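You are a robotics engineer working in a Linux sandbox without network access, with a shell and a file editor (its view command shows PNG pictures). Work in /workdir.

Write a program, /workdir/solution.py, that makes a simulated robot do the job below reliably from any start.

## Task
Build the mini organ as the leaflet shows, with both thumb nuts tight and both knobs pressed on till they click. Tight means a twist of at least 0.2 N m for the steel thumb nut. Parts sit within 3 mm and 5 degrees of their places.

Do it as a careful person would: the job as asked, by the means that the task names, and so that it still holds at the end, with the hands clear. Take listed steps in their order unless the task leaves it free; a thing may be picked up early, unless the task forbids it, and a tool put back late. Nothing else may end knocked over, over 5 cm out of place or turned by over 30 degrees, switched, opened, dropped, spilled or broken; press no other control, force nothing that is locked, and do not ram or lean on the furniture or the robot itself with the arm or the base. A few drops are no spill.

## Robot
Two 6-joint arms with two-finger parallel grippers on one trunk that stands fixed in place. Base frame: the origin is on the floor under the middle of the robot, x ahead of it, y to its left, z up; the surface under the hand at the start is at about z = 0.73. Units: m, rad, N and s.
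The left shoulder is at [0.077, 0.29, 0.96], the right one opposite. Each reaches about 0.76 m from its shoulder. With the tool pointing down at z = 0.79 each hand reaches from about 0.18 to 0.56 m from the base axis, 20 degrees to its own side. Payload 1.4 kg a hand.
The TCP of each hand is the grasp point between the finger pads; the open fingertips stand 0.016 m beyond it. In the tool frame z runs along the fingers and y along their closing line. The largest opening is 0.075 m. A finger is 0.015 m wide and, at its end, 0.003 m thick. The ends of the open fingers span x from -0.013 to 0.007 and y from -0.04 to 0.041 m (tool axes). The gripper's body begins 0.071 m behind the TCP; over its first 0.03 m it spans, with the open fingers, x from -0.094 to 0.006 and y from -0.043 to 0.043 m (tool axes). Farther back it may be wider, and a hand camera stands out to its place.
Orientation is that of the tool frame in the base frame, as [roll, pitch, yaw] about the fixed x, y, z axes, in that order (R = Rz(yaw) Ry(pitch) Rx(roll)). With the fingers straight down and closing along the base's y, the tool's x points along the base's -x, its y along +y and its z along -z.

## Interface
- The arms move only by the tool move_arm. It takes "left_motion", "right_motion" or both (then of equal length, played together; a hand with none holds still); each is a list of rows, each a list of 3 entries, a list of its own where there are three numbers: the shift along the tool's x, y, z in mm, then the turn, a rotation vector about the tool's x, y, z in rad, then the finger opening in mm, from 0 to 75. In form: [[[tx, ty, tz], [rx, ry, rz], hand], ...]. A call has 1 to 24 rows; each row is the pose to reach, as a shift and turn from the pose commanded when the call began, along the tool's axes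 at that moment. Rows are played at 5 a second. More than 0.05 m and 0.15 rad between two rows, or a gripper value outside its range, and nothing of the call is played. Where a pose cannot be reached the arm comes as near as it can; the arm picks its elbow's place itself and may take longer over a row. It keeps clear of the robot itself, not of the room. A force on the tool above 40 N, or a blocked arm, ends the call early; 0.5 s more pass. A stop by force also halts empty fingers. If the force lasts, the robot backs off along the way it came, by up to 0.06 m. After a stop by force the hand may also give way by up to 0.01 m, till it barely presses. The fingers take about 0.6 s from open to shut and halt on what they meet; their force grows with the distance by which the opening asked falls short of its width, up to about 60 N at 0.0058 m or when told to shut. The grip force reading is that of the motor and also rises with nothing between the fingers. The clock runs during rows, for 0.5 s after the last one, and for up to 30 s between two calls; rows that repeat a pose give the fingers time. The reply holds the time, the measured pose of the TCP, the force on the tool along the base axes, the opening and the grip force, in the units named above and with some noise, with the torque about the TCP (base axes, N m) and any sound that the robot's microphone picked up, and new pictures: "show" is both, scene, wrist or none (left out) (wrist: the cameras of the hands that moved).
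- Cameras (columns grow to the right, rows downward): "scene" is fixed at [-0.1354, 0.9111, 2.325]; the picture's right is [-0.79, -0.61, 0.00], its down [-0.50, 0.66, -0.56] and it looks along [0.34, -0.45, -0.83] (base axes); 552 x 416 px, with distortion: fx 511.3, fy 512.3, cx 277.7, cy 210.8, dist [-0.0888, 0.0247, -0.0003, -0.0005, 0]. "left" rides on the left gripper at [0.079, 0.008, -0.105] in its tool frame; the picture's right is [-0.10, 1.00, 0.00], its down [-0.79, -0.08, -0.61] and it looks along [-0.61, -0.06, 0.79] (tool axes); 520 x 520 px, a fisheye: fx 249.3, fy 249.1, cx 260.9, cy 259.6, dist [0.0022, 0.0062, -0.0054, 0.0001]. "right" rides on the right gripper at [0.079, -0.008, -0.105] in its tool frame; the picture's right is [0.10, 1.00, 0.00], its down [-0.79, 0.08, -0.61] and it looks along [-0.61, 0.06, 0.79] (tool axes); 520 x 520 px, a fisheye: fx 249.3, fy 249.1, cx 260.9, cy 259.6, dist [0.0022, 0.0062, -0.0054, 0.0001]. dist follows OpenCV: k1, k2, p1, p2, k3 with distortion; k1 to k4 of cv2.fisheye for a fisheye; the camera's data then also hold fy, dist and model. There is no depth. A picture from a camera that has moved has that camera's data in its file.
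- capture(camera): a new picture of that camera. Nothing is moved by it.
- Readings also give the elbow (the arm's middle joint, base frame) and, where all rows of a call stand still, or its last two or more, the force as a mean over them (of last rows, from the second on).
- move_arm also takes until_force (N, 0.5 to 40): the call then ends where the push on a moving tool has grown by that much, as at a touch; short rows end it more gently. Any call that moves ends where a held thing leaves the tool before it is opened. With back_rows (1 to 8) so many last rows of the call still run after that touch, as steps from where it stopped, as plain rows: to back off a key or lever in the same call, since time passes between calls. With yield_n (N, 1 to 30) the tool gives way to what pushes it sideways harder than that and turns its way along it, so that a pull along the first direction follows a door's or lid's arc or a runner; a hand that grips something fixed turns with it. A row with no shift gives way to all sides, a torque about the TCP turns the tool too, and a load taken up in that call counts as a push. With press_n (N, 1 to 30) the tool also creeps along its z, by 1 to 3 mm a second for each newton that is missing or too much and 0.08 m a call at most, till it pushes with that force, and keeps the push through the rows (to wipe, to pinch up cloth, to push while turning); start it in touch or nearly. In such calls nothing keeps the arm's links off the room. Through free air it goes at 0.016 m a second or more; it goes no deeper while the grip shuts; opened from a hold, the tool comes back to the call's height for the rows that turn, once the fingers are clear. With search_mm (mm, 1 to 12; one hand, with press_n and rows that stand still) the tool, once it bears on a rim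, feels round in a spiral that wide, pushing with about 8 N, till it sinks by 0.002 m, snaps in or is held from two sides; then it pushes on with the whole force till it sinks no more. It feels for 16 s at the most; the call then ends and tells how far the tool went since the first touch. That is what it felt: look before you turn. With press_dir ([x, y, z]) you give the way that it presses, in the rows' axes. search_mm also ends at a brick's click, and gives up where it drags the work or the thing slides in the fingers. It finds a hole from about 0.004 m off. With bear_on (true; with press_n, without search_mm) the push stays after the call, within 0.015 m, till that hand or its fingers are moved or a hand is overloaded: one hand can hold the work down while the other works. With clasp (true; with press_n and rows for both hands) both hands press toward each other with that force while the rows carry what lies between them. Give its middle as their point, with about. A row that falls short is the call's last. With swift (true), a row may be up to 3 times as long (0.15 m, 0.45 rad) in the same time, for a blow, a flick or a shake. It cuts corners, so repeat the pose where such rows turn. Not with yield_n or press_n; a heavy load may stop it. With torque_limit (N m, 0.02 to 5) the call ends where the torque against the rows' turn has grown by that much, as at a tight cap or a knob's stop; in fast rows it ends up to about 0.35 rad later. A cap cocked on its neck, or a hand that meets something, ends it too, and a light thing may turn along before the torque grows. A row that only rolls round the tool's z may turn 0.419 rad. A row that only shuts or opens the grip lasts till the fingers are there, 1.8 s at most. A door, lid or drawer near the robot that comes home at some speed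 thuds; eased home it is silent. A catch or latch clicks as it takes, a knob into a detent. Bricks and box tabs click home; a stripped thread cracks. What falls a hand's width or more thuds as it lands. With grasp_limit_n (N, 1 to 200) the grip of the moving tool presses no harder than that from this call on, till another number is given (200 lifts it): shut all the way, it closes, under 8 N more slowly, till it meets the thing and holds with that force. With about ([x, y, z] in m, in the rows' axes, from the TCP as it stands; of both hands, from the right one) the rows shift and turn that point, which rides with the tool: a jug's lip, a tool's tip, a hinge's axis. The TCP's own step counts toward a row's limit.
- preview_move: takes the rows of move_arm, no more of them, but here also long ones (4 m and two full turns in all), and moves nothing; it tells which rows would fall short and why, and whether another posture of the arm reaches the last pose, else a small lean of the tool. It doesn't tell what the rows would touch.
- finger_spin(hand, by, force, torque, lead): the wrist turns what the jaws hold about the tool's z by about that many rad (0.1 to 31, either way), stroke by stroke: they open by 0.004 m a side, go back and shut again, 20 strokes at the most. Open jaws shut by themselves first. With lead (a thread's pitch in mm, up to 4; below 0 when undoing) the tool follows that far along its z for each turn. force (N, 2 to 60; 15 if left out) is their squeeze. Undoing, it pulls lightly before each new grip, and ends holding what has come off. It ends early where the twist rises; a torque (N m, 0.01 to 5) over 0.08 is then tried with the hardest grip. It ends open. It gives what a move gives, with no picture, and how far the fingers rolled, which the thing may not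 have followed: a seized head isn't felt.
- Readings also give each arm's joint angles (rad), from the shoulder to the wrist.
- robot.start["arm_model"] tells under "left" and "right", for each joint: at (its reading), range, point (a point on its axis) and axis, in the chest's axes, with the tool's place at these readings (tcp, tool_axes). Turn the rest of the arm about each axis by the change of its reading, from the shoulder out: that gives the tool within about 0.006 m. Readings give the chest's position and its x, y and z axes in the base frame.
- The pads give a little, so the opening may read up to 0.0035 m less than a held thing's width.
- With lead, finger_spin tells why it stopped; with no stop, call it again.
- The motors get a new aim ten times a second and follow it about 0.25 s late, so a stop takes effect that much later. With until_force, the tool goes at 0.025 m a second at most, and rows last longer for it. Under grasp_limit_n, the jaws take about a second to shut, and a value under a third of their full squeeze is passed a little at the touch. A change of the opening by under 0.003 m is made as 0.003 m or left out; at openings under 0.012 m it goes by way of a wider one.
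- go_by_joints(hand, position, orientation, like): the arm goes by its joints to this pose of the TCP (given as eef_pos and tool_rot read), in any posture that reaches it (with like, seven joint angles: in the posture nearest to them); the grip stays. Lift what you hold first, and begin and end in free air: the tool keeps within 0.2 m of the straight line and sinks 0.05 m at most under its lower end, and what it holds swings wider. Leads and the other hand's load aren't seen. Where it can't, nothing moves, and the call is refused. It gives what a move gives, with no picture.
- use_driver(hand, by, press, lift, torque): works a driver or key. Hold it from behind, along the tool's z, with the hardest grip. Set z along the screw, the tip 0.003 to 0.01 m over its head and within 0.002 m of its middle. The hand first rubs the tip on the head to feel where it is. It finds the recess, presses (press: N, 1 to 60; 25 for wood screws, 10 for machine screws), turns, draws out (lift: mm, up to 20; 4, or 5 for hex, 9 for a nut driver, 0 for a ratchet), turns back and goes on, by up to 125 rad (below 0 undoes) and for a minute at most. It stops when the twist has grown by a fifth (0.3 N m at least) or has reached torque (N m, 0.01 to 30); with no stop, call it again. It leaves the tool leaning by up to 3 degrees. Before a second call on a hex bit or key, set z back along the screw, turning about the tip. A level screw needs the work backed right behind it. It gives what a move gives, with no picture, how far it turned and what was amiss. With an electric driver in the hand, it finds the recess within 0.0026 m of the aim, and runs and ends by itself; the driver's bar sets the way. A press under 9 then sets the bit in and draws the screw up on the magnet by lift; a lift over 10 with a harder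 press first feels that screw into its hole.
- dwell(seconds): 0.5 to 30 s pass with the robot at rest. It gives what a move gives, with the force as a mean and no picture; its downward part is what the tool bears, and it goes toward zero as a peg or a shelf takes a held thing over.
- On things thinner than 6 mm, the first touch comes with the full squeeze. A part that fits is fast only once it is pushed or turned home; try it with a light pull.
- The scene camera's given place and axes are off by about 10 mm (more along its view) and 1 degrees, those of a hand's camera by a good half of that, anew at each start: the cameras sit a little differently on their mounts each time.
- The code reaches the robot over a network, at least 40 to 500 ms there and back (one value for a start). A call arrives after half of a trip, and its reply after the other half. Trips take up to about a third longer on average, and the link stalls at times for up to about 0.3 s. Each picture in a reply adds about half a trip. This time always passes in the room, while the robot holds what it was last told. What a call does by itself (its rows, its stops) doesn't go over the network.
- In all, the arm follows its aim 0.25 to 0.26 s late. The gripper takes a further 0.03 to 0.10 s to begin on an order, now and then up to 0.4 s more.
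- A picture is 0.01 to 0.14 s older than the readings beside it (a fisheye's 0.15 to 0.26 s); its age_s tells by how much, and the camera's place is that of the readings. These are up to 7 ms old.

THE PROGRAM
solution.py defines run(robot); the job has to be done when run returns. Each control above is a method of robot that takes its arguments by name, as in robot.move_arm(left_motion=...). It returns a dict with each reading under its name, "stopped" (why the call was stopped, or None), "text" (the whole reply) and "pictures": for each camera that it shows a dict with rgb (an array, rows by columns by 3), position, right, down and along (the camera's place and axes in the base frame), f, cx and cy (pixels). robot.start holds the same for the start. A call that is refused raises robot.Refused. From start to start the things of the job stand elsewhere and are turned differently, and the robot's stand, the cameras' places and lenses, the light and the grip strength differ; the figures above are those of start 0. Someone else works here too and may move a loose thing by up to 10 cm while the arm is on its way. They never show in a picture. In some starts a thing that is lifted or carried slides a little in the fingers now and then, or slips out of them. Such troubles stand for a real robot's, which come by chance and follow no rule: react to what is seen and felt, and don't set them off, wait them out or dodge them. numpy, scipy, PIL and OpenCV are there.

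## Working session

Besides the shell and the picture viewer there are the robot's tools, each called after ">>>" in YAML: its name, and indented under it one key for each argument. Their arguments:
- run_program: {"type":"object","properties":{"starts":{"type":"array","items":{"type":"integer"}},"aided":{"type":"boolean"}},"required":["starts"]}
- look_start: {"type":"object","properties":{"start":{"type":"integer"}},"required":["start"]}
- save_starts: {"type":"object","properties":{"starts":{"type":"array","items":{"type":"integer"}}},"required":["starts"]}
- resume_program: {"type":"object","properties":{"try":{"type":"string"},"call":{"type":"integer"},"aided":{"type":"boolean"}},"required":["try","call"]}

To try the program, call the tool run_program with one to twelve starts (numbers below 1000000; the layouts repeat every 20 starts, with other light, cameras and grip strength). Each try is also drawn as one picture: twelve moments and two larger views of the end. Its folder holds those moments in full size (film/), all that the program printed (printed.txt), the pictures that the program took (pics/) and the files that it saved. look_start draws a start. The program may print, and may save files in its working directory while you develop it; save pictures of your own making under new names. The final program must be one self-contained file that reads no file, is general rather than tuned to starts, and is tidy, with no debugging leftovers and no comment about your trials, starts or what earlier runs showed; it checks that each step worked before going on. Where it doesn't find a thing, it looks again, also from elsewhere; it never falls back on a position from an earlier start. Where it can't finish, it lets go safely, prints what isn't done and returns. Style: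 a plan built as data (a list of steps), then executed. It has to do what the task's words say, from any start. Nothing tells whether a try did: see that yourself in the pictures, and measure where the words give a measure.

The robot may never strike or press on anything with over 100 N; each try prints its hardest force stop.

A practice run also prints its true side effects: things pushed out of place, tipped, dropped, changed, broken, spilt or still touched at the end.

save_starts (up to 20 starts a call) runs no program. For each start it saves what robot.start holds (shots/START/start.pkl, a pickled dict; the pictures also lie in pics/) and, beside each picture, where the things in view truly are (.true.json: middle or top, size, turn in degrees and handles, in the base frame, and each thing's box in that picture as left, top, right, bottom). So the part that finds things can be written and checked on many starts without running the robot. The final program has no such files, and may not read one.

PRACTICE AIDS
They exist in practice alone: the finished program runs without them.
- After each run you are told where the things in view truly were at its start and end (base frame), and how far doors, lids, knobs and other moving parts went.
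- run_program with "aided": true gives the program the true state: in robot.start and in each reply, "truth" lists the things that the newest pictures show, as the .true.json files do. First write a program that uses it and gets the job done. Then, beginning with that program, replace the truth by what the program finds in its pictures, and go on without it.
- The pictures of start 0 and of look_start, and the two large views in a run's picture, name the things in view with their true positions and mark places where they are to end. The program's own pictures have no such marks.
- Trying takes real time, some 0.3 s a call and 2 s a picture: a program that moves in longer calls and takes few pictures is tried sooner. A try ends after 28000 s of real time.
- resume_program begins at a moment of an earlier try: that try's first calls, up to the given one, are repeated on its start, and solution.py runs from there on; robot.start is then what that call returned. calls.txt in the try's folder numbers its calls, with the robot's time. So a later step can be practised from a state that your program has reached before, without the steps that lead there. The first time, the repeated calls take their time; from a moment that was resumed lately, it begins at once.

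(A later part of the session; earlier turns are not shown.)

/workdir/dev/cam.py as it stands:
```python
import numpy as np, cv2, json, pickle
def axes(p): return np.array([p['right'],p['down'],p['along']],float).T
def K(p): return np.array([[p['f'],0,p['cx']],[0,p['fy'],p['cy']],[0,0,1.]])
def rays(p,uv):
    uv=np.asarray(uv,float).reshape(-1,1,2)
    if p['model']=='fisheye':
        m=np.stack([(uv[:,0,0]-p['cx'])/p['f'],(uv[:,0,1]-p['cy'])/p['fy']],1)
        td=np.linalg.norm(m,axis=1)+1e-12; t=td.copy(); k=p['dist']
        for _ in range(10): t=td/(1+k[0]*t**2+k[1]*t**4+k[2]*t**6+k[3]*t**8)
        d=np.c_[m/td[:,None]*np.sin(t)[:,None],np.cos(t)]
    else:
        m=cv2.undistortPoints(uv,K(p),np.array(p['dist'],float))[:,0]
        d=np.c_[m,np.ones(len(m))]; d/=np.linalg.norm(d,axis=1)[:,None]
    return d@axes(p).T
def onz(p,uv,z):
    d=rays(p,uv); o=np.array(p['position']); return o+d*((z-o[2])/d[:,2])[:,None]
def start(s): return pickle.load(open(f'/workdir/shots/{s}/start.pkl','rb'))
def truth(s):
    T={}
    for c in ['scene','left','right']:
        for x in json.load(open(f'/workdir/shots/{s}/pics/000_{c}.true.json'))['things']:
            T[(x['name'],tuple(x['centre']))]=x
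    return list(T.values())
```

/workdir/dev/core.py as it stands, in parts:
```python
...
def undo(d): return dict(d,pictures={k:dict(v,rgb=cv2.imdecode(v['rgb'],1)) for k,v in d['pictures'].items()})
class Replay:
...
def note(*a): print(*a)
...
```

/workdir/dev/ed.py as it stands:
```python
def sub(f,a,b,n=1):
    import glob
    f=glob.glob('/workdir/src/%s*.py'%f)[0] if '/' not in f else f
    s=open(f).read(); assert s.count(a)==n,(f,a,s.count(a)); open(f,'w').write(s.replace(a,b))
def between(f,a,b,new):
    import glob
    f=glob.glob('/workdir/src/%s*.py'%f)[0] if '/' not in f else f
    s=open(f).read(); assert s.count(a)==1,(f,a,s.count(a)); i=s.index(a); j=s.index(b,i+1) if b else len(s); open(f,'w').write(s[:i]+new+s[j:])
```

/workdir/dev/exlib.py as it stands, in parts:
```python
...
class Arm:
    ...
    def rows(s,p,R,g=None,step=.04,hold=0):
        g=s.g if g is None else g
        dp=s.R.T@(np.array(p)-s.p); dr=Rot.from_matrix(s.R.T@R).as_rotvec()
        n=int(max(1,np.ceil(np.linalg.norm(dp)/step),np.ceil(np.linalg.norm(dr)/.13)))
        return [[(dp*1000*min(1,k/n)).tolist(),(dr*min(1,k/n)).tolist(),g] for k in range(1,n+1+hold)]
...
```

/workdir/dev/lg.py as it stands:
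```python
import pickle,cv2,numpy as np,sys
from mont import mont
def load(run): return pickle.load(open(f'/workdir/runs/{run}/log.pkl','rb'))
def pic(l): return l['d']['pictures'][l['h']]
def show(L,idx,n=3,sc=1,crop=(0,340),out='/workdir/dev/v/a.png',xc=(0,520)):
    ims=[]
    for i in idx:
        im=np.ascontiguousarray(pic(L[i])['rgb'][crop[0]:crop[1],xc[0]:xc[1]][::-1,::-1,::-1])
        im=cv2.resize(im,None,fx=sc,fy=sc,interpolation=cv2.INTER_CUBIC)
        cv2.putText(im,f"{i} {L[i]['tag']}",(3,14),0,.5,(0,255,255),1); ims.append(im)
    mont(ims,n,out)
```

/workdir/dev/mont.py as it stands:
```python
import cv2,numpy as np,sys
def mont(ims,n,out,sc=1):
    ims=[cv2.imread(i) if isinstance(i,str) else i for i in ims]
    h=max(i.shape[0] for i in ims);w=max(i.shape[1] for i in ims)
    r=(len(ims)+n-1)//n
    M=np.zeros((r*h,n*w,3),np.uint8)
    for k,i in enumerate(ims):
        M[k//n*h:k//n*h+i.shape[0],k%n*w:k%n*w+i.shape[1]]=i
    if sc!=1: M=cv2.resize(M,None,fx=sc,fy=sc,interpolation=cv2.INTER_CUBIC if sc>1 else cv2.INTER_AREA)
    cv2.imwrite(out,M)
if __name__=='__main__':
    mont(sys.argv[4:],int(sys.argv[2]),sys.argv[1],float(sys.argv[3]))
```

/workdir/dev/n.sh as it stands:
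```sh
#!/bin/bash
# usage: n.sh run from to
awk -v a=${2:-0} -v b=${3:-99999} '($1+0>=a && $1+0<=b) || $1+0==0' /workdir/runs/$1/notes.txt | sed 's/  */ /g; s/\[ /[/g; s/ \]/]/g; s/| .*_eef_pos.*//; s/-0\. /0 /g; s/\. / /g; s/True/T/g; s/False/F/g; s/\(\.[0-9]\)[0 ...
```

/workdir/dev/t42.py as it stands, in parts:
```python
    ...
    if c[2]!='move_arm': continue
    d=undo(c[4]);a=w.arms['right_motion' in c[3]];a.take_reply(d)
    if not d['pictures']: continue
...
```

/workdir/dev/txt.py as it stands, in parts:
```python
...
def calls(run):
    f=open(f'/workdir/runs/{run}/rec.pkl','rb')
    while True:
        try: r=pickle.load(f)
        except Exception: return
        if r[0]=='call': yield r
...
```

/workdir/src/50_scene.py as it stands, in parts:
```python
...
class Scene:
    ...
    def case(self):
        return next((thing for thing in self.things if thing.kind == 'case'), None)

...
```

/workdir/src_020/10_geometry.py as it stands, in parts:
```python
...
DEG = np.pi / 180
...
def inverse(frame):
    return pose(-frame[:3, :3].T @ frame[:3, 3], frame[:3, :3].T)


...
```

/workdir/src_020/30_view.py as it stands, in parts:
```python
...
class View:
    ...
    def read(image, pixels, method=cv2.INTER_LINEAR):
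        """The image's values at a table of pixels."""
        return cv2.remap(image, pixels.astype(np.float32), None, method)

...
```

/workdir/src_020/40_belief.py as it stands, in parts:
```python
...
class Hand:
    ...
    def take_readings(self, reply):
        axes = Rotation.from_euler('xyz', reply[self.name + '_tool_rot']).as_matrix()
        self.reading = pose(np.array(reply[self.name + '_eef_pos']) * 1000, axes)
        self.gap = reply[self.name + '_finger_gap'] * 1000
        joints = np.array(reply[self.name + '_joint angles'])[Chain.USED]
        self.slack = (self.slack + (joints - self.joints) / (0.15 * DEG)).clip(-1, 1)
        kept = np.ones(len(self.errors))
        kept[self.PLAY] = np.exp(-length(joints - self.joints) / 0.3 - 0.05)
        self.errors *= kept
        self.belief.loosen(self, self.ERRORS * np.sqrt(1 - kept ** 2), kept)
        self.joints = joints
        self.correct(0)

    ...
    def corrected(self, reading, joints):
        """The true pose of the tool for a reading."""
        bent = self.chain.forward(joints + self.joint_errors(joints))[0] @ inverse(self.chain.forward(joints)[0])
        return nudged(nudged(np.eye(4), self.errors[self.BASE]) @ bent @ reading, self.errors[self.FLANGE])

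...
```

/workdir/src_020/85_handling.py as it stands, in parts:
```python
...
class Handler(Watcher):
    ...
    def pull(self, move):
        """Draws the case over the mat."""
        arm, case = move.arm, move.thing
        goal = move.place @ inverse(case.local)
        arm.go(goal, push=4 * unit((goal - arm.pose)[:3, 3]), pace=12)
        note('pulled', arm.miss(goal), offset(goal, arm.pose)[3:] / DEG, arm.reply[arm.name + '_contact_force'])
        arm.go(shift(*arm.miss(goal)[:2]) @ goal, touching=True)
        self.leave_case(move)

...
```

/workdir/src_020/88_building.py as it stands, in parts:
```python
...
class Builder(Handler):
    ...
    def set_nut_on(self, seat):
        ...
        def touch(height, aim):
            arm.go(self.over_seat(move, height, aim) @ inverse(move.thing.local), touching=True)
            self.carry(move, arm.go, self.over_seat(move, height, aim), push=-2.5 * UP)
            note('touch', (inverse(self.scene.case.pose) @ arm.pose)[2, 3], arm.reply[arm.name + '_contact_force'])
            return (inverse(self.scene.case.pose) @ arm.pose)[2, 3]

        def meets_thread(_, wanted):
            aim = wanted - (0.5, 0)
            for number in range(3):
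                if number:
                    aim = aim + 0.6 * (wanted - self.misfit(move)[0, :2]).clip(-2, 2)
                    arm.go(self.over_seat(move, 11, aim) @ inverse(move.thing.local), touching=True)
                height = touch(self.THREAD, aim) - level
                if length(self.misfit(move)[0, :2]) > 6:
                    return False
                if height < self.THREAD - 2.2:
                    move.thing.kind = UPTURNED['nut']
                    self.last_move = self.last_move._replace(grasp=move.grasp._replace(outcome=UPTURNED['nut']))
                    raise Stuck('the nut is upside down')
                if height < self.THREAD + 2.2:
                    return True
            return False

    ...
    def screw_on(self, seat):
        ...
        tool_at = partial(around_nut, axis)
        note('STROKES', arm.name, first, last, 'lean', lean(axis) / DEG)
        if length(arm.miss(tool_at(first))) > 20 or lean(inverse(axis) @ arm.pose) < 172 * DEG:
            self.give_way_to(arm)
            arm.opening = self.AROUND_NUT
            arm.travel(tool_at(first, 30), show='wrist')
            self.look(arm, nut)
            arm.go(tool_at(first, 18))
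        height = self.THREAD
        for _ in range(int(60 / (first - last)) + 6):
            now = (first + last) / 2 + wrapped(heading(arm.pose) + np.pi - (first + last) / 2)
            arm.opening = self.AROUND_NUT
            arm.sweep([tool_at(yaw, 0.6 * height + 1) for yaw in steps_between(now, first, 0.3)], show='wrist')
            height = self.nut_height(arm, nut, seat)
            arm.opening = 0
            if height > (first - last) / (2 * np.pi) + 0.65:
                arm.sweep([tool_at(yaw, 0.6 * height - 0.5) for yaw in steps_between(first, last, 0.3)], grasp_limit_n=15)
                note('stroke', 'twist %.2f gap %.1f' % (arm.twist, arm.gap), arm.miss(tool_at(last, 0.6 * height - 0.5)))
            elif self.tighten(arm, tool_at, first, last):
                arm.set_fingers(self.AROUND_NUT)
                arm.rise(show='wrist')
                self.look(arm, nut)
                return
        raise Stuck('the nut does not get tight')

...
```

```bash
cd /workdir/dev; W=100 ./n.sh 020_start130 520 568 | cut -c1-70 | paste - - | head -30; echo; W=140 ./n.sh 020_start128 600 642 | grep -v search | tail -32
```

```text
 0 0 STEP find the parts	520 1493 NUT [-0.3 -0.1 4.] [370.7 -55.3] 0.3
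521 1498 stroke twist 0.02 gap 24.3 [0.5 1.4 2.6]	522 1502 NUT [-0.3 -0.1 3.7] [370.8 -55.4] 0.3
523 1506 stroke twist 0.03 gap 22.8 [0.9 1 4.2]	524 1510 NUT [-0.3 -0.1 3.2] [370.9 -55.4] 0.3
525 1515 stroke twist 0.04 gap 24.1 [0.4 1.8 4.]	526 1518 NUT [-0.3 -0.1 2.8] [370.9 -55.4] 0.3
527 1523 stroke twist 0.04 gap 22.8 [0.3 1.2 3.1]	528 1527 NUT [-0.3 -0.1 2.1] [371 -55.6] 0.3
529 1531 stroke twist 0.01 gap 24.1 [1 0 2.5]	530 1535 NUT [-0.3 -0.1 1.5] [371.1 -55.6] 0.3
531 1540 stroke twist 0.11 gap 23.8 [1.2 -0.7 4.1]	532 1544 NUT [-0.3 0 1.4] [371.1 -55.6] 0.3
533 1549 stroke twist 0.11 gap 23.7 [0.7 -1 3.4]	534 1552 NUT [-0.3 0 1.3] [371.2 -55.7] 0.3
535 1558 stroke twist 0.06 gap 23.6 [0.9 -1 3.5]	536 1562 NUT [-0.3 0 1.3] [371.2 -55.7] 0.3
537 1566 stroke twist 0.12 gap 23.7 [1 -0.7 3.]	538 1570 NUT [-0.4 0 1.3] [371.3 -55.8] 0.3
539 1574 stroke twist 0.08 gap 23.6 [0.8 -2.1 2.9]	540 1578 NUT [-0.4 0 1.4] [371.2 -55.9] 0.2
541 1583 stroke twist 0.13 gap 23.6 [0.4 -1 2.7]	542 1587 NUT [-0.4 0 1.4] [371.3 -55.9] 0.2
543 1592 stroke twist 0.10 gap 23.4 [0.7 -2.3 3.2]	544 1595 NUT [-0.4 0 1.5] [371.3 -56.] 0.2
545 1600 stroke twist 0.11 gap 23.2 [0.6 -2 3.6]	546 1604 NUT [-0.4 0 1.4] [371.4 -56.] 0.2
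547 1610 stroke twist 0.15 gap 23.2 [0.3 -2.3 3.5]	548 1613 NUT [-0.4 0 1.5] [371.4 -56.1] 0.2
549 1618 stroke twist 0.12 gap 23.2 [0.9 -2.6 3.2]	550 1622 NUT [-0.4 0 1.5] [371.5 -56.2] 0.2
551 1627 stroke twist 0.14 gap 23.2 [0.7 -2.8 2.9]	552 1631 NUT [-0.4 0 1.5] [371.6 -56.2] 0.1
553 1636 stroke twist 0.12 gap 23.1 [0.5 -3.3 3.1]	553 1636 STUCK the nut does not get tight
555 1640 STROKES right 2.2 -1.3 lean 0.0	560 1654 NUT [-0.4 0 1.4] [371.6 -56.4] 0.1
561 1660 STOP move_arm stopped in row 14 (right hand): the held thing 	561 1660 stroke twist -0.02 gap 0.0 [-7.4 17.2 8.]
562 1663 NUT [-0.4 0 1.4] [371.7 -56.5] 0.1	563 1667 STOP move_arm stopped in row 8 (right hand): the held thing l
563 1667 stroke twist -0.06 gap 0.0 [-21.3 -10 6.1]	564 1670 NUT [-0.4 0 1.3] [371.8 -56.6] 0.1
565 1675 stroke twist 0.15 gap 22.8 [-0.4 -2.8 2.1]	566 1679 NUT [-0.4 0 1.2] [371.8 -56.6] 0.1
568 1682 STOP move_arm stopped in row 3 (right hand): the torque grew 	568 1682 slow F twist -0.10 gap 23.8 [1.1, 1.7, 0.5]

 0 0 STEP find the parts
600 1647 slow T twist 0.06 gap 23.8 [2.0, -0.4, 7.3]
602 1650 NUT [-0.1 0 0.5] [384.5 74.] -0.2
604 1660 slow T twist -0.01 gap 23.1 [-0.2, -0.2, 6.5]
606 1663 NUT [-0.1 0 0.1] [384.5 74.] -0.2
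608 1672 STOP move_arm stopped in row 23 (left hand): the torque grew by the amount asked; the commanded pose is now the measured one t: 167
608 1672 slow F twist 0.04 gap 22.4 [0.0, 0.0, 0.2]
609 1673 lean twist 0.23 gap 22.4 turned 0.04
610 1674 lean twist 0.30 gap 22.4 turned 0.10
611 1676 lean twist 0.39 gap 22.4 turned 0.16
614 1680 STEP screw the right thumb nut tight
614 1680 PLAN ('nut', [185.0, 452.0], 'left', 'cost 5.0', [0.0, 0.0, 5.0], 'pitch -10', F)
615 1687 pick nut T moved [0 0 0 0 0 -0.] miss [3.5 0 -0.4]
617 1691 pick nut T moved [0 0 0 0 0 -0.] miss [0.9 -0.3 -0.8]
619 1694 shut [-1.5 0.1 -0.6 -0.4 -0.3 0.1] gap 23.1 of 24.0 56.0
621 1703 carry TF [-1.4 -0.3 0 0.3 0.5 -0.] at [-2 1.5 34.3 0.6 0 -0.1]
622 1705 carry TF [-1.4 -0.4 0 0.4 0.6 -0.] at [11.3 19.6 11.9 0 0.3 -0.1]
624 1709 carry TF [-1.4 -0.4 0.1 0.4 0.7 -0.] at [12.5 22.2 -0.6 0.2 0.3 0.1]
624 1709 touch 75.2 [-0.8, -0.7, 1.9]
626 1713 carry TF [-1.2 -0.4 0.5 0.5 0.9 -0.] at [-2.7 1.3 9.4 0.5 0.5 -0.2]
627 1715 carry TF [-1.3 -0.4 0.5 0.5 1.1 -0.] at [-1.6 0.4 9.3 -0.1 0.4 -0.1]
628 1716 carry TF [-1.3 -0.4 0.5 0.5 1.1 -0.] at [0.5 -0.5 12.5 -0.2 -0.1 0.]
630 1720 carry TF [-1.3 -0.4 0.6 0.6 1.3 0.] at [0.2 0.5 5.5 0 -0.1 0.1]
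630 1720 touch 80.8 [-0.5, 1.9, 2.3]
632 1722 STROKES right 2.5 -1.0 lean 0.0
638 1744 NUT not seen
639 1747 NUT not seen
640 1749 NUT not seen
641 1750 STUCK the nut has come off its stud
```

```bash
cd /workdir/dev; python v.py -s 1.0 -n 3 020.128:617,630,636,638,639,640; grep -i "nut" ../runs/020_start128/*.txt -l; ls ../runs/020_start128 | grep -v snap
```

```text
020.128 617 [('cove', 'case', '0.92 0.66 0.99 0.50 0.17 0.77')]
020.128 630 [('cove', 'case', '0.86 0.78 1.00 0.50 0.50 1.49'), ('nut', 'hand', '0.78 0.90 0.95 1.00 0.79 0.56')]
020.128 636 [('cove', 'case', '0.86 0.84 0.97 0.50 0.52 1.69'), ('nut', 'case', '0.23 0.30 0.93 0.00 1.00 3.60')]
020.128 638 [('cove', 'case', '0.85 0.82 0.98 0.50 0.50 2.50'), ('nut', 'case', '0.26 0.30 0.94 0.37 1.00 3.18')]
020.128 639 [('cove', 'case', '0.84 0.85 0.95 0.50 0.53 1.96'), ('nut', 'case', '0.20 0.31 0.99 0.00 1.00 3.24')]
020.128 640 [('cove', 'case', '0.80 0.85 0.98 0.50 0.57 2.30'), ('nut', 'case', '0.15 0.31 0.84 0.00 1.00 2.26')]
../runs/020_start128/notes.txt
../runs/020_start128/printed.txt
calls.txt
film
film.png
notes.txt
pics
printed.txt
rec.pkl
solution.py
```

View /workdir/dev/v/a.png

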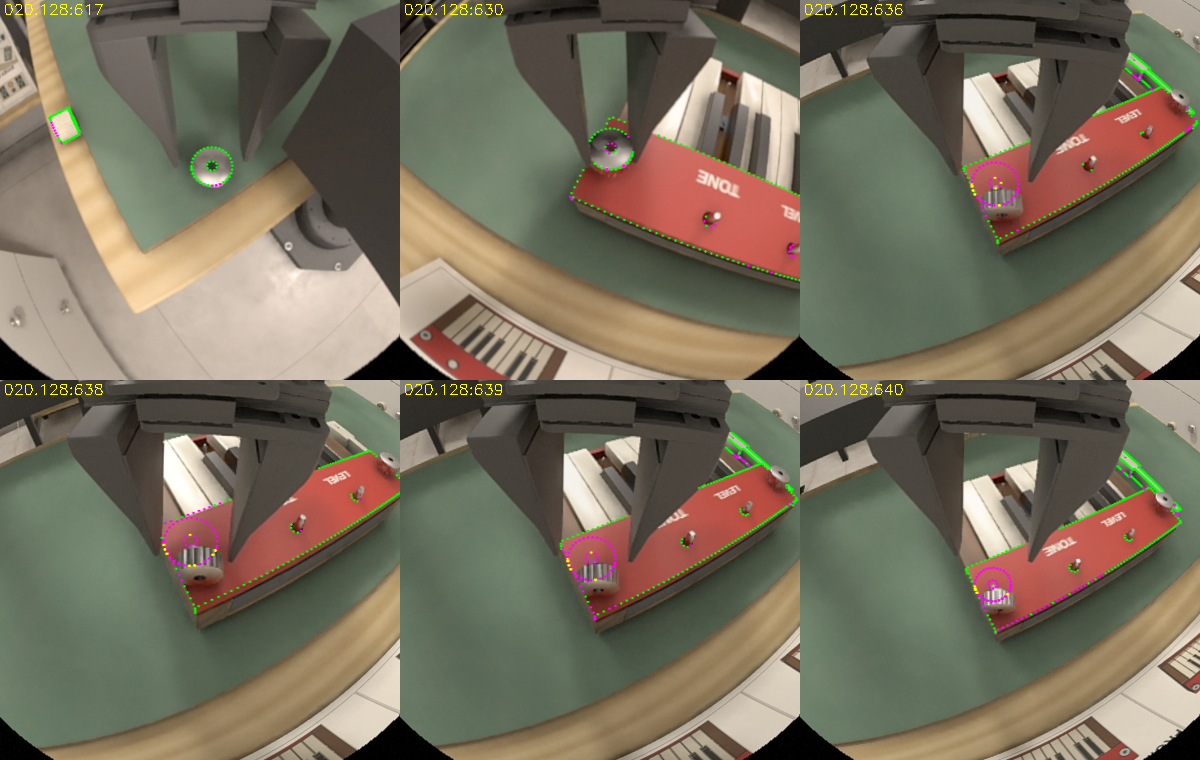

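```bash
cd /workdir/dev; cat > t47.py <<'E'
from core import *
np.set_printoptions(precision=1,suppress=True,linewidth=200)
R=Replay(sys.argv[1].replace('.','_start'))
for c in R.calls[int(sys.argv[2]):int(sys.argv[3])]:
    if c[2]!='move_arm': continue
    d=undo(c[4]);h='right' if 'right_motion' in c[3] else 'left';rows=c[3][h+'_motion']
    print(c[1],h,len(rows),np.array(rows[-1][0]),rows[-1][2],'pos',np.array(d[h+'_eef_pos'])*1000,np.array(d[h+'_tool_rot'])/DEG,'F',d[h+'_contact_force'],'gap',d[h+'_finger_gap'],d['stopped'],d.get('heard'),round(d['t'],1))
E
python t47.py 020.128 621 638; python v.py -s 3 -n 4 -r -c 130,260,210,340 020.128:624,626,628,630
```

```text
621 left 18 [-279.3   85.6  -12.7] 0.0 pos [443.7 -29.  843.6] [-179.    -7.9   29.2] F [-1.1, -0.4, -0.1] gap 0.0231 None None 1703.2
622 left 6 [ 13.1 -17.9  20.9] 0.0 pos [446.6  -5.8 820.2] [-179.7   -7.8   29.5] F [1.1, -0.9, 0.0] gap 0.0231 None None 1705.4
623 left 5 [-1.6 -2.8 16.8] 0.0 pos [447.1  -4.6 809.7] [180.   -8.1  29.8] F [0.6, -0.1, 0.3] gap 0.0231 None None 1707.3
624 left 5 [-7.3 -5.7 10. ] 0.0 pos [445.2  -4.  806.6] [-179.4   -7.8   29.5] F [-0.8, -0.7, 1.9] gap 0.0231 None None 1709.0
625 left 6 [  8.2   5.9 -28.4] 0.0 pos [445.4  -4.3 820.5] [-179.4   -8.    29.4] F [0.1, -0.4, -1.0] gap 0.0231 None None 1711.2
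626 left 6 [-15.4  20.7   3.6] 0.0 pos [444.5 -30.4 819.8] [-179.6   -8.1   29.3] F [-3.6, 3.8, -0.1] gap 0.0231 None None 1713.1
627 left 4 [ 5.   1.7 -3.9] 0.0 pos [446.6 -29.5 820.2] [179.8  -8.3  29.6] F [-1.4, 1.0, -1.6] gap 0.0231 None None 1714.8
628 left 3 [ 1.4 -0.4 -0.3] 0.0 pos [448.6 -28.4 823.2] [179.8  -8.9  29.8] F [0.4, -0.2, -0.1] gap 0.0231 None None 1716.3
629 left 4 [-3.6 -1.6  9.4] 0.0 pos [448.1 -29.  817.1] [179.5  -9.2  29.7] F [-0.3, 0.6, 0.2] gap 0.0231 None None 1717.9
630 left 5 [-8.4 -5.9 11.2] 0.0 pos [446.5 -28.8 815.6] [-179.9   -9.    29.6] F [-0.5, 1.9, 2.3] gap 0.0231 None None 1719.6
631 left 5 [  7.9   8.1 -17.5] 0.0 pos [447.  -29.5 816.7] [179.8  -9.5  29.7] F [-0.6, 0.7, -1.0] gap 0.0231 None None 1721.5
632 left 1 [0. 0. 0.] 38.0 pos [447.5 -29.4 817.2] [179.8  -9.5  29.7] F [0.2, 0.1, -0.6] gap 0.038 None None 1722.5
633 left 22 [  42.2 -271.7  -78.3] 38.0 pos [338.4 219.4 901.2] [173.8  -0.5 113.3] F [1.0, -0.7, -0.4] gap 0.038 None None 1727.8
634 left 18 [187.8  15.9 -35.2] 38.0 pos [273.9 396.4 939.8] [-178.9    6.7 -162.9] F [0.3, -0.4, -0.3] gap 0.038 None None 1732.1
635 right 17 [-17.  189.5  34.9] 38.0 pos [ 342.  -241.6  902.3] [-171.4    4.6 -113.1] F [1.7, 0.0, 0.1] gap 0.0383 None None 1736.2
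636 right 22 [-244.3   11.    76.8] 38.0 pos [439.6 -10.7 846.1] [-174.9   -2.4  -30.1] F [-0.6, -0.5, 0.2] gap 0.0383 None None 1741.2
637 right 5 [ 2.3  1.6 11.5] 38.0 pos [441.  -10.8 835.3] [-174.7   -2.5  -30.2] F [-2.0, -1.5, 1.1] gap 0.0383 None None 1743.2
```

View /workdir/dev/v/a.png

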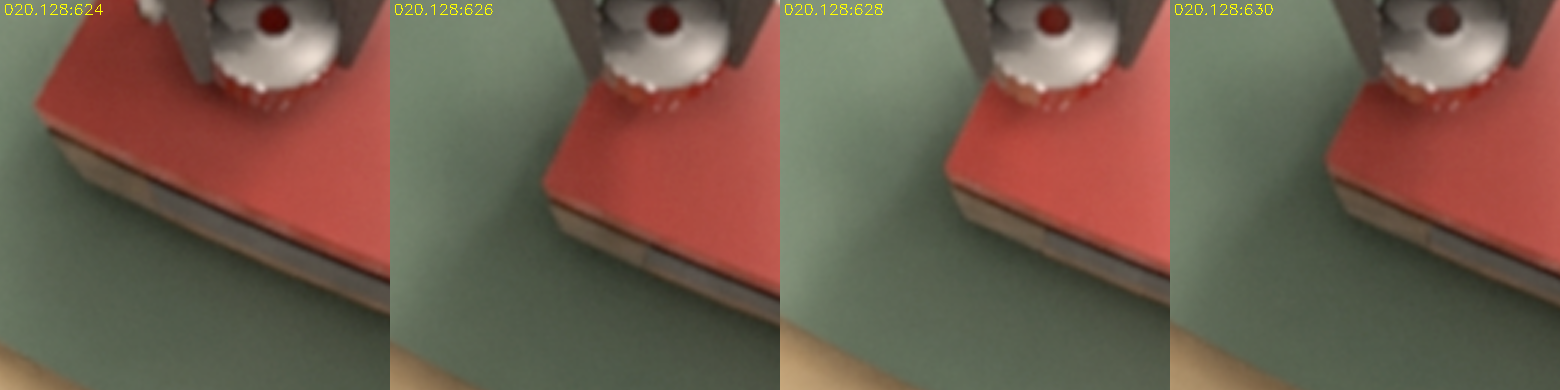

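```bash
cd /workdir; cat src/40_*; cat dev/core.py | head -40
```

```text
# ---------------------------------------------------------------- the arms' joints

class Chain:
    """The six joints of one arm: a yaw, three pitches, a sideways tilt and a roll."""

    USED = [0, 1, 3, 4, 5, 6]

    def __init__(self, start, name):
        model = start['arm_model'][name]
        chest = pose(np.array(start['chest position']) * 1000, Rotation.from_matrix(np.array(start['chest axes']).T).as_matrix())
        self.home = np.array(model['at'])[self.USED]
        self.limits = np.array(model['range'])[self.USED]
        self.points = apply(chest, np.array(model['point'])[self.USED] * 1000)
        self.axes = unit(np.array(model['axis'])[self.USED] @ chest[:3, :3].T)
        self.tool = chest @ pose(np.array(model['tcp']) * 1000, Rotation.from_matrix(np.array(model['tool_axes']).T).as_matrix())
        self.centre = self.points[5] + self.axes[5] * ((self.points[4] - self.points[5]) @ self.axes[5])

    def forward(self, joints):
        """The tool's pose, and for each joint a point on its axis and the axis."""
        frame, points, axes = np.eye(4), [], []
        for point, axis, angle in zip(self.points, self.axes, joints - self.home):
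            points.append(apply(frame, point))
            axes.append(frame[:3, :3] @ axis)
            turned = rot(axis * angle)
            frame = frame @ pose(point - turned @ point, turned)
        return frame @ self.tool, np.array(points), np.array(axes)

    def solve(self, tools):
        """The joint angles for a stack of tool poses, with the elbow up, or straight if they are too far."""
        def angle_about(axis, start, end):
            return np.arctan2(np.cross(start, end) @ axis, (start * end).sum(-1) - (start @ axis) * (end @ axis))

        def turned(axis, angles, vectors):
            return Rotation.from_rotvec(np.outer(angles, axis)).apply(vectors)

        moves = np.reshape(tools, (-1, 4, 4)) @ inverse(self.tool)
        base, shoulder, elbow, wrist, centre = *self.points[:4], self.centre
        yaw, pitch, _, _, tilt, roll = self.axes
        centres = moves[:, :3, :3] @ centre + moves[:, :3, 3]
        swing = angle_about(yaw, centre - base, centres - base)
        rolls = turned(yaw, -swing, moves[:, :3, :3] @ roll)
        tilts = unit(np.cross(pitch, rolls)) * np.sign(np.cross(pitch, roll) @ tilt)
        bend = angle_about(pitch, tilt, tilts)
        span = turned(yaw, -swing, centres - base) + base - turned(pitch, bend, centre - wrist) - shoulder
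        upper, lower = elbow - shoulder, wrist - elbow
        cosine = ((span * span).sum(1) - upper @ upper - lower @ lower) / (2 * length(upper) * length(lower))
        folded = angle_about(pitch, upper, lower)
        fold = np.sign(folded) * np.arccos(cosine.clip(-1, 1)) - folded
        lift = angle_about(pitch, upper + turned(pitch, fold, lower), span)
        sway = angle_about(tilt, roll, turned(pitch, -bend, rolls))
        twist = angle_about(roll, np.einsum('nji,nj->ni', moves[:, :3, :3], turned(yaw, swing, tilts)), tilt)
        return wrapped(self.home + np.c_[swing, lift, fold, bend - lift - fold, sway, twist])


# ---------------------------------------------------------------- what is known, and how well

class Belief:
    """A Kalman filter over the errors of both arms and the poses of all things."""

    def __init__(self):
        self.doubt, self.members = np.zeros((0, 0)), []

    def enrol(self, member, deviations):
        member.slot = slice(len(self.doubt), len(self.doubt) + len(deviations))
        self.doubt = block_diag(self.doubt, np.diag(deviations ** 2))
        self.members.append(member)

    def dismiss(self, member):
        size = member.slot.stop - member.slot.start
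        self.doubt = np.delete(np.delete(self.doubt, member.slot, 0), member.slot, 1)
        for later in self.members[self.members.index(member) + 1:]:
            later.slot = slice(later.slot.start - size, later.slot.stop - size)
        self.members.remove(member)

    def loosen(self, member, deviations, kept=1.):
        """Adds doubt to a member, and keeps only a share of what was known about it."""
        self.doubt[:, member.slot] *= kept
        self.doubt.T[:, member.slot] *= kept
        self.doubt[member.slot, member.slot] += np.diag(deviations ** 2)

    def widened(self, member, columns):
        matrix = np.zeros((6, len(self.doubt)))
        matrix[:, member.slot] = columns
        return matrix

    def learn(self, link, match, noise):
        """Takes in a match; the link tells how its pose depends on all the errors."""
        doubt = link @ self.doubt @ link.T + noise
        firmness = np.linalg.inv(doubt)
        left = np.linalg.inv(firmness + match.information)
        gain = self.doubt @ link.T @ firmness
        self.update(gain @ left @ (match.firmness + match.information) @ match.step, gain @ (doubt - left) @ gain.T)

    def observe(self, link, surplus, deviations):
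        """Takes in that some linked figures are greater than believed by a surplus."""
        gain = self.doubt @ link.T @ np.linalg.inv(link @ self.doubt @ link.T + np.diag(deviations ** 2))
        self.update(gain @ surplus, gain @ link @ self.doubt)

    def update(self, steps, relief):
        self.doubt = (self.doubt - relief + (self.doubt - relief).T) / 2
        for member in self.members:
            member.correct(steps[member.slot])


class Thing:
    """A thing of the job. Its pose is kept in the frame of what carries it: a hand, the case or nothing."""

    def __init__(self, belief, kind, frame, deviations):
        self.belief, self.kind, self.local, self.parent = belief, kind, frame, None
        self.best_view, self.failed_grasps, self.seen_from = 0., [], []
        belief.enrol(self, deviations)

    @property
    def part(self):
        return PART_OF[self.kind]

    @property
    def shape(self):
        return SHAPES[self.kind]

    @property
    def sure(self):
        """Whether it has been seen from places well apart, which a mere likeness in the background would not be."""
        return length(np.ptp(self.seen_from, axis=0)) > 55

    @property
    def pose(self):
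        return self.parent.pose @ self.local if self.parent else self.local

    def correct(self, step):
        self.local = nudged(self.local, step * (1, 1, 1, 1, 1, self.kind not in STANDING_ROUND))

    def sway(self):
        """How its pose in the room depends on all the errors."""
        return self.belief.widened(self, carrier(self.pose)) + (self.parent.sway() if self.parent else 0)

    def pass_to(self, parent, local, deviations):
        self.parent, self.local = parent, local
        self.belief.loosen(self, deviations, 0.)


class Hand:
    """Where a hand and its camera truly are: the readings, corrected by what the pictures have taught."""

    BASE, ZERO, SAG, GEAR, LASH, PLAY, FLANGE, MOUNT = (slice(6 * n, 6 * n + 6) for n in range(8))
    ERRORS = np.r_[spread((20, 2, 2), (0.1, 0.8, 0.35)), np.array([0.3, 0.6, 0.5, 2.6, 1.4, 2.1]) * DEG,
                   np.array([0.01, 0.3, 1.1, 0.9, 0.5, 0.2]) * DEG, np.full(6, 0.002), np.full(6, 0.1 * DEG),
                   np.full(6, 0.1 * DEG), spread((0.7, 0.7, 2), 0.4), spread((3.5, 3.5, 6.5), 0.5)]

    def __init__(self, belief, start, name):
        self.belief, self.name, self.side = belief, name, 1 if name == 'left' else -1
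        self.chain, self.balance, self.finger_views = Chain(start, name), Balance(), 0
        self.errors = np.zeros(len(self.ERRORS))
        belief.enrol(self, self.ERRORS)
        self.joints, self.slack = self.chain.home, np.zeros(6)
        self.take_readings(start)
        belief.observe((carrier(inverse(self.pose)) @ self.sway())[:3], np.zeros(3), np.array([2., 4., 4.]))
        picture = start['pictures'][name]
        axes = Rotation.from_matrix(np.array([picture['right'], picture['down'], picture['along']]).T).as_matrix()
        self.given_mount = inverse(self.reading) @ pose(np.array(picture['position']) * 1000, axes)

    def take_readings(self, reply):
        axes = Rotation.from_euler('xyz', reply[self.name + '_tool_rot']).as_matrix()
        self.reading = pose(np.array(reply[self.name + '_eef_pos']) * 1000, axes)
        self.gap = reply[self.name + '_finger_gap'] * 1000
        joints = np.array(reply[self.name + '_joint angles'])[Chain.USED]
        self.slack = (self.slack + (joints - self.joints) / (0.15 * DEG)).clip(-1, 1)
        kept = np.ones(len(self.errors))
        kept[self.PLAY] = np.exp(-length(joints - self.joints) / 0.3 - 0.05)
        self.errors *= kept
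        self.belief.loosen(self, self.ERRORS * np.sqrt(1 - kept ** 2), kept)
        self.joints = joints
        self.correct(0)

    def bending(self, joints):
        """What each kind of joint error adds to the joint angles, for each unit of it."""
        tool, points, axes = self.chain.forward(joints)
        masses = np.vstack([points[2:4], apply(tool, (-44, 0, -110))])
        weights = np.array([[1, 1, 1], [0.4, 0.3, 0.5], [0, 0.4, 0.7], [0, 0, 2], [0, 0, 2], [0, 0, 2]])
        load = (np.cross(axes[:, None], masses - points[:, None])[..., 2] * weights).sum(1) / 300
        return np.array([np.ones(6), load, joints - self.chain.home, self.slack, np.ones(6)])

    def joint_errors(self, joints):
        return (self.bending(joints) * self.errors[self.ZERO.start:self.PLAY.stop].reshape(-1, 6)).sum(0)

    def corrected(self, reading, joints):
        """The true pose of the tool for a reading."""
        bent = self.chain.forward(joints + self.joint_errors(joints))[0] @ inverse(self.chain.forward(joints)[0])
        return nudged(nudged(np.eye(4), self.errors[self.BASE]) @ bent @ reading, self.errors[self.FLANGE])

    def correct(self, step):
        self.errors += step
        self.pose = self.corrected(self.reading, self.joints)

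    @property
    def mount(self):
        return nudged(self.given_mount, self.errors[self.MOUNT])

    @property
    def camera(self):
        return self.pose @ self.mount

    def sway(self):
        """How the tool's pose in the room depends on all the errors."""
        _, points, axes = self.chain.forward(self.joints)
        twists = np.c_[np.cross(points, axes), axes].T
        columns = [np.eye(6), *(twists * row for row in self.bending(self.joints)), carrier(self.pose), np.zeros((6, 6))]
        return self.belief.widened(self, np.hstack(columns))

    def camera_sway(self):
        columns = np.zeros((6, len(self.errors)))
        columns[:, self.MOUNT] = carrier(self.camera)
        return self.sway() + self.belief.widened(self, columns)


import os
os.environ.setdefault('OPENBLAS_NUM_THREADS','1')
import glob,time,sys,pickle
for _f in sorted(glob.glob('/workdir/'+os.environ.get('SRC','src')+'/[0-9]*.py')): exec(compile(open(_f).read(),_f,'exec'))
from lg import load,pic,show
from mont import mont
import cam
np.set_printoptions(precision=2,suppress=True,linewidth=200)
def draw(picture,matches,sc=2,crop=(0,360),xc=(0,520),label='',gamma=.75):
    im=cv2.resize(np.ascontiguousarray((255*(picture['rgb'][...,::-1]/255.)**gamma).astype(np.uint8)),None,fx=sc,fy=sc,interpolation=cv2.INTER_CUBIC)
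    for m in matches:
        if not len(m.index): continue
        uv=m.search_lines()[0]; hits=getattr(m,'hits',np.zeros(len(uv)))
        for q,hh in zip(uv,hits):
            cv2.circle(im,tuple(np.round(((q+.5)*sc-.5)*8).astype(int)),7,(0,255,0) if hh>.5 else (255,0,255),-1,cv2.LINE_AA,3)
    im=np.ascontiguousarray(im[int(crop[0]*sc):int(crop[1]*sc),int(xc[0]*sc):int(xc[1]*sc)][::-1,::-1]); cv2.putText(im,label,(3,14),0,.5,(0,255,255),1)
    return im
PC=dict(mat=(60,110,60),table=(120,190,220),brown=(30,60,110),orange=(0,140,255),felt=(160,60,200),red=(0,0,255),green=(0,255,0),blue=(255,120,0),white=(255,255,255),steel=(255,255,0),black=(90,0,90))
def classes(v,crop=(0,360)):
    im=sum(v.chances[k][...,None]*np.array(c) for k,c in PC.items()).clip(0,255).astype(np.uint8)
    return np.ascontiguousarray(im[crop[0]:crop[1]][::-1,::-1])
def records(run):
    f=open(glob.glob('/workdir/runs/%s/rec.pkl'%run)[0],'rb');out=[]
    while True:
        try: out.append(pickle.load(f))
        except Exception: return out
def undo(d): return dict(d,pictures={k:dict(v,rgb=cv2.imdecode(v['rgb'],1)) for k,v in d['pictures'].items()})
class Replay:
    class Refused(Exception): pass
    def __init__(s,run,n=0):
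        s.calls=[r for r in records(run) if r[0]=='call'];s.start=undo(s.calls[0][4]);s.n=n
    def __getattr__(s,name):
        def call(**kw):
            s.n+=1;return undo(s.calls[s.n][4])
        return call
def note(*a): print(*a)
def topmap(sc,s=None,k=2.):
    im=np.full((int(620/k),int(1150/k),3),255,np.uint8);o=sc.case.pose[:3,3] if sc.case else np.array([400,0,0])
    P=lambda p:np.round(np.c_[(575-p[:,1]+o[1])/k,(320-p[:,0]+o[0])/k]).astype(np.int32)
    cv2.polylines(im,[P(apply(sc.mat.frame,[(a*sc.mat.half[0],b*sc.mat.half[1],0) for a,b in((1,1),(1,-1),(-1,-1),(-1,1))]))],True,(0,120,0))
```

```bash
cd /workdir/dev; ls ../runs/020_start128/snap_06*; cat > t48.py <<'E'
"""touch statistics: estimate difference vs raw reading difference, and the first NUT height"""
from core import *
import re
for d in sorted(glob.glob('/workdir/runs/01[6-9]_start*')+glob.glob('/workdir/runs/02*_start*')):
    L=open(d+'/notes.txt').read().split('\n');out=[];cur=None
    for l in L:
        p=l.split()
        if len(p)<4: continue
        if p[2]=='shut': cur=[];out.append(cur)
        if p[2]=='touch': cur.append(float(p[3]))
        if p[2]=='NUT' and cur and not isinstance(cur[-1],str): cur.append(' '.join(p[3:7]).split(']')[0].split()[-1])
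    print(d.split('/')[-1],[[round(x-c[0],1) if not isinstance(x,str) else x for x in c[1:]] for c in out if c])
E
python t48.py
```

```text
../runs/020_start128/snap_0614.pkl
016_start60 [[5.8, '4.7'], [5.9, '5.2']]
016_start61 [[5.7, '4.7'], [6.5, 5.9, '4.4']]
016_start64 [[6.2, '5.'], [9.1, 5.9, '4.3']]
016_start65 [[9.3, 6.3, '4.8'], [8.3, 5.2, '5.']]
016_start67 [[8.9, 5.7, 'seen'], [8.4, 8.7, 10.3, 10.3, 10.7, 10.6, 10.6, 9.7], [9.0, 0.6, '-0.4']]
016_start68 [[5.8, '5.'], [8.1, 8.1, 2.8, 'seen'], [8.4, 1.4, '-0.5']]
016_start70 [[5.6, '3.9'], [6.0, '4.9']]
016_start71 [[8.6, 5.8, '4.8'], [6.0, '5.6']]
016_start73 [[6.3, '4.4'], [5.3, '5.']]
016_start75 [[14.5, 14.6, 14.5, 14.4, 14.2, 14.3, 14.2, 14.2], [15.6, 15.5, 15.7, 15.5, 15.4, 15.3, -0.9, 'seen'], [11.6, 11.6, 3.8, 'seen']]
016_start78 []
016_start79 [[6.0, '4.8'], [6.2, '4.8']]
017_start81 [[8.7, 8.8, 8.8, 5.9, '2.1'], [8.9, 9.2, 6.4, '5.2']]
017_start82 [[5.8, '5.2'], [9.1, 6.1]]
017_start83 [[5.8, '5.3'], [6.0, '4.9']]
017_start86 []
017_start87 [[5.9, '5.']]
017_start88 [[6.2, '4.6'], [6.5, '5.']]
017_start89 [[6.0, '5.8'], [9.1, 9.2, 9.2, 5.9, '4.7']]
017_start91 [[5.9, '5.1'], [6.1, '5.2']]
017_start92 [[5.9, '4.8'], [5.8, '5.2']]
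017_start93 [[5.9, '4.9'], [5.8, '5.3']]
017_start95 [[5.6, '5.8'], [9.0, 9.1, 8.9, 5.9, '5.8']]
017_start98 [[5.9, '5.'], [9.0, 6.0, '4.7']]
018_start92 []
019_start100 [[5.9, '5.2'], [5.9, '5.4']]
019_start101 [[8.9, 6.0, '4.7'], [9.0, 9.3, 6.2, '5.2']]
019_start102 [[6.1, '5.'], [6.4, '5.1']]
019_start103 [[6.0, '5.2'], [8.9, 6.2, '5.6']]
019_start104 [[5.7, '5.4'], [9.1, 9.2, 9.2, 6.2, '6.3']]
019_start106 [[5.9, '5.3'], [6.1, '5.9']]
019_start107 [[8.8, 5.9, '4.5'], [8.6, 8.5, 5.6, '5.1']]
019_start112 [[5.9, '4.3'], [5.8, '5.2']]
019_start115 [[5.9, '4.6'], [5.9, '5.2']]
019_start116 [[8.9, 9.0, 6.1, '5.']]
019_start117 [[6.0, '4.3'], [5.7, '5.']]
019_start118 [[6.0, '5.4'], [8.7, 8.8, 6.1, '5.2']]
020_start124 [[5.8, '5.1'], [6.3, '5.8']]
020_start125 [[5.9, '4.7'], [9.0, 9.3, 6.3, '5.4']]
020_start128 [[6.2, '5.5'], [5.6, 'seen']]
020_start129 [[9.1, 6.2, '6.1'], [5.8, '4.8']]
020_start130 [[6.0, '4.6'], [9.0, 9.1, 9.1, 6.2, '5.8']]
020_start131 [[6.0, '5.6'], [8.5, 8.8, 5.6, '5.3']]
020_start133 [[6.1, '5.'], [0.2], [8.9, 8.9, 9.0, 5.9, '6.2']]
020_start134 [[5.8, '5.6'], [8.9, 9.0, 6.0, '5.2']]
020_start136 [[9.1, 6.1, '3.8'], [5.7, '4.5']]
020_start139 [[5.9, '4.8'], [6.0, '5.5']]
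020_start142 [[5.9, '5.7']]
020_start147 [[5.7, '5.'], [9.0, 5.7, '4.9']]
```

```bash
cd /workdir/dev; cat > t49.py <<'E'
"""raw reading differences between level touch and stud touches"""
from core import *
for d in sorted(glob.glob('/workdir/runs/019_start*')+glob.glob('/workdir/runs/02*_start*')):
    L=open(d+'/notes.txt').read().split('\n');out=[];cur=None;R=Replay(d.split('/')[-1])
    for l in L:
        p=l.split()
        if len(p)<4: continue
        if p[2]=='shut': cur=[];out.append(cur)
        if p[2]=='touch':
            c=R.calls[int(p[0])];h='right' if 'right_motion' in c[3] else 'left'
            cur.append((float(p[3]),c[4][h+'_eef_pos'][2]*1000))
    print(d.split('/')[-1],[[(round(x[0]-c[0][0],1),round(x[1]-c[0][1],1)) for x in c[1:]] for c in out if c])
E
python t49.py; W=150 ./n.sh 020_start128 621 631 -a 2>/dev/null | head -3; python v.py -s 1.2 -n 3 020.128:621,622,624,626,627,628
```

```text
019_start100 [[(5.9, 5.5)], [(5.9, 6.1)]]
019_start101 [[(8.9, 8.5), (6.0, 5.7)], [(9.0, 9.5), (9.3, 9.3), (6.2, 6.4)]]
019_start102 [[(6.1, 6.2)], [(6.4, 5.1)]]
019_start103 [[(6.0, 6.1)], [(8.9, 8.2), (6.2, 5.6)]]
019_start104 [[(5.7, 5.3)], [(9.1, 9.3), (9.2, 9.3), (9.2, 9.3), (6.2, 6.6)]]
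019_start106 [[(5.9, 5.5)], [(6.1, 5.9)]]
019_start107 [[(8.8, 8.1), (5.9, 5.2)], [(8.6, 9.4), (8.5, 9.2), (5.6, 6.2)]]
019_start112 [[(5.9, 5.7)], [(5.8, 6.6)]]
019_start115 [[(5.9, 5.6)], [(5.9, 5.7)]]
019_start116 [[(8.9, 8.7), (9.0, 8.6), (6.1, 5.6)]]
019_start117 [[(6.0, 5.5)], [(5.7, 6.2)]]
019_start118 [[(6.0, 5.5)], [(8.7, 8.2), (8.8, 8.3), (6.1, 5.3)]]
020_start124 [[(5.8, 5.8)], [(6.3, 5.3)]]
020_start125 [[(5.9, 5.8)], [(9.0, 8.6), (9.3, 8.7), (6.3, 5.8)]]
020_start128 [[(6.2, 6.2)], [(5.6, 9.0)]]
020_start129 [[(9.1, 8.8), (6.2, 5.8)], [(5.8, 6.5)]]
020_start130 [[(6.0, 5.2)], [(9.0, 8.9), (9.1, 8.8), (9.1, 9.0), (6.2, 6.0)]]
020_start131 [[(6.0, 5.8)], [(8.5, 8.9), (8.8, 9.1), (5.6, 6.1)]]
020_start133 [[(6.1, 5.4)], [(0.2, 0.7)], [(8.9, 8.4), (8.9, 8.0), (9.0, 8.2), (5.9, 5.5)]]
020_start134 [[(5.8, 5.2)], [(8.9, 9.5), (9.0, 9.5), (6.0, 6.9)]]
020_start136 [[(9.1, 8.6), (6.1, 5.7)], [(5.7, 5.3)]]
020_start139 [[(5.9, 5.4)], [(6.0, 5.7)]]
020_start142 [[(5.9, 5.4)]]
020_start147 [[(5.7, 5.7)], [(9.0, 9.0), (5.7, 5.8)]]
 0 0 STEP find the parts
621 1703 carry TF [-1.4 -0.3 0 0.3 0.5 -0.] at [-2 1.5 34.3 0.6 0 -0.1]
622 1705 carry TF [-1.4 -0.4 0 0.4 0.6 -0.] at [11.3 19.6 11.9 0 0.3 -0.1]
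020.128 621 [('cove', 'case', '0.90 0.90 0.99 0.50 0.58 1.54'), ('nut', 'hand', '0.80 0.95 0.72 1.00 0.78 1.05')]
020.128 622 [('cove', 'case', '0.69 0.86 0.96 0.50 0.57 1.15'), ('nut', 'hand', '0.81 0.86 1.00 1.00 0.79 0.44')]
020.128 624 [('cove', 'case', '0.82 0.86 0.96 0.50 0.54 2.27'), ('nut', 'hand', '0.82 0.91 1.00 1.00 0.72 0.54')]
020.128 626 [('cove', 'case', '0.86 0.81 1.00 0.50 0.51 4.19'), ('nut', 'hand', '0.77 0.89 0.86 1.00 0.79 0.43')]
020.128 627 [('cove', 'case', '0.81 0.77 1.00 0.50 0.51 1.84'), ('nut', 'hand', '0.77 0.91 0.91 1.00 0.77 0.82')]
020.128 628 [('cove', 'case', '0.85 0.79 1.00 0.50 0.52 2.76'), ('nut', 'hand', '0.78 0.89 0.95 1.00 0.77 0.40')]
```

View /workdir/dev/v/a.png

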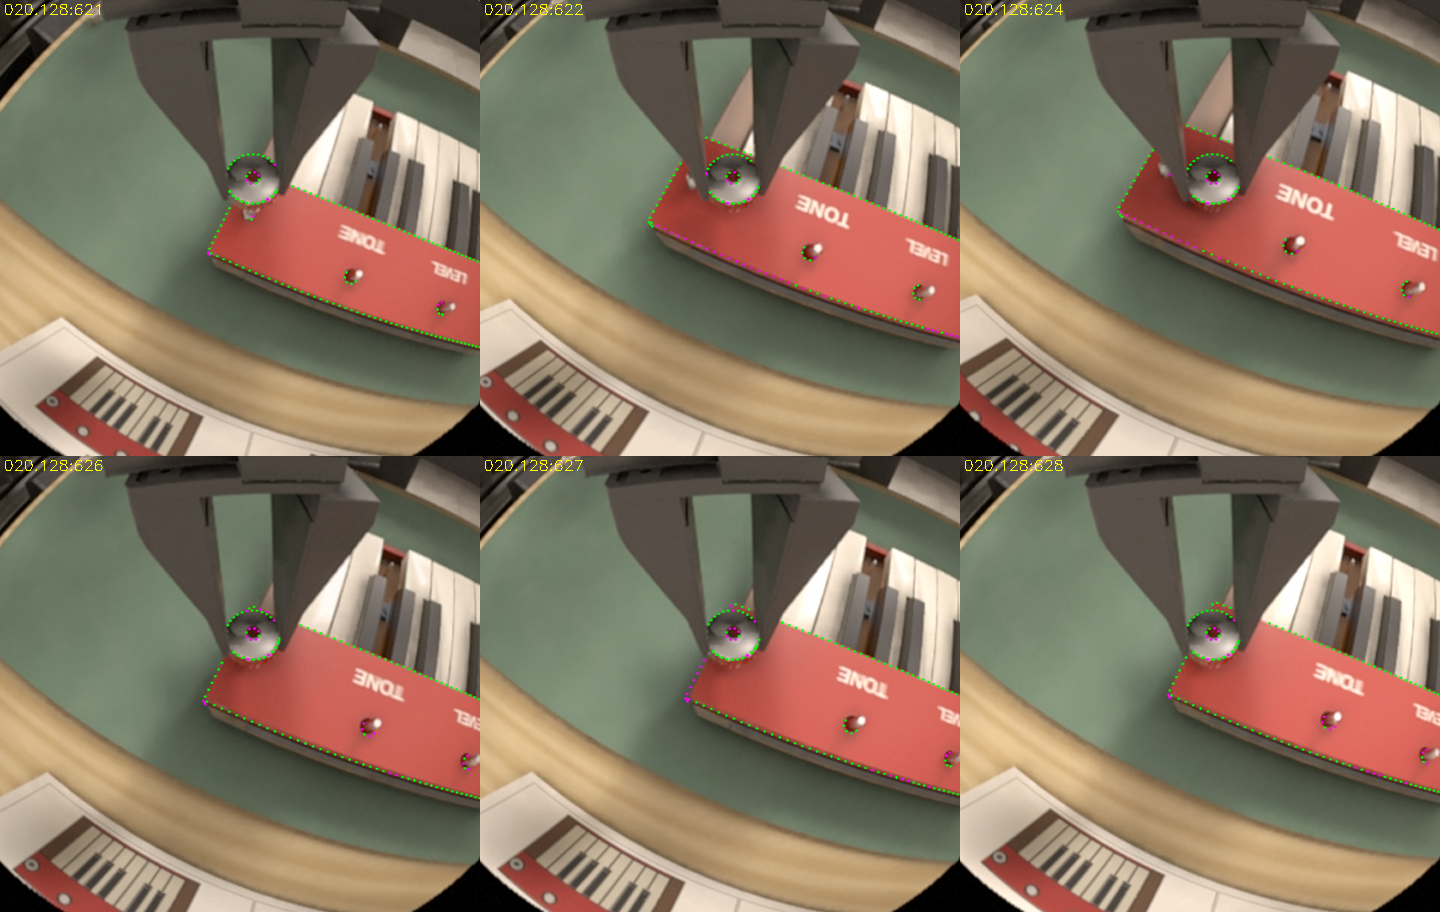

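```bash
cd /workdir/dev; python - <<'E'
from ed import *
sub('88',"""            note('touch', (inverse(self.scene.case.pose) @ arm.pose)[2, 3], arm.reply[arm.name + '_contact_force'])
            return (inverse(self.scene.case.pose) @ arm.pose)[2, 3]
""","""            note('touch', arm.reading[2, 3], arm.reply[arm.name + '_contact_force'])
            return arm.reading, arm.joints
""")
sub('88',"height = touch(self.THREAD, aim) - level","height = (arm.corrected(*touch(self.THREAD, aim)) - arm.corrected(*level))[2, 3]")
sub('88',"        height = self.THREAD\n        for _ in range(int(60","        height, stiff = self.THREAD, False\n        for _ in range(int(60")
sub('88',"""            if height > (first - last) / (2 * np.pi) + 0.65:
""","""            if height > (3 if stiff else (first - last) / (2 * np.pi) + 0.65):
""")
sub('88',"""                note('stroke', 'twist""","""                stiff = arm.twist > 0.085
                note('stroke', 'twist""")
E
grep -h " stroke " ../runs/019_*/notes.txt | awk '{print $5}' | sort -n | uniq -c | tr '\n' ';'
```

```text
      1 -0.05;      3 -0.03;      2 -0.02;     17 -0.01;     15 0.00;     25 0.01;     24 0.02;     27 0.03;     23 0.04;     19 0.05;      8 0.06;      6 0.07;      4 0.08;      1 0.09;
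```

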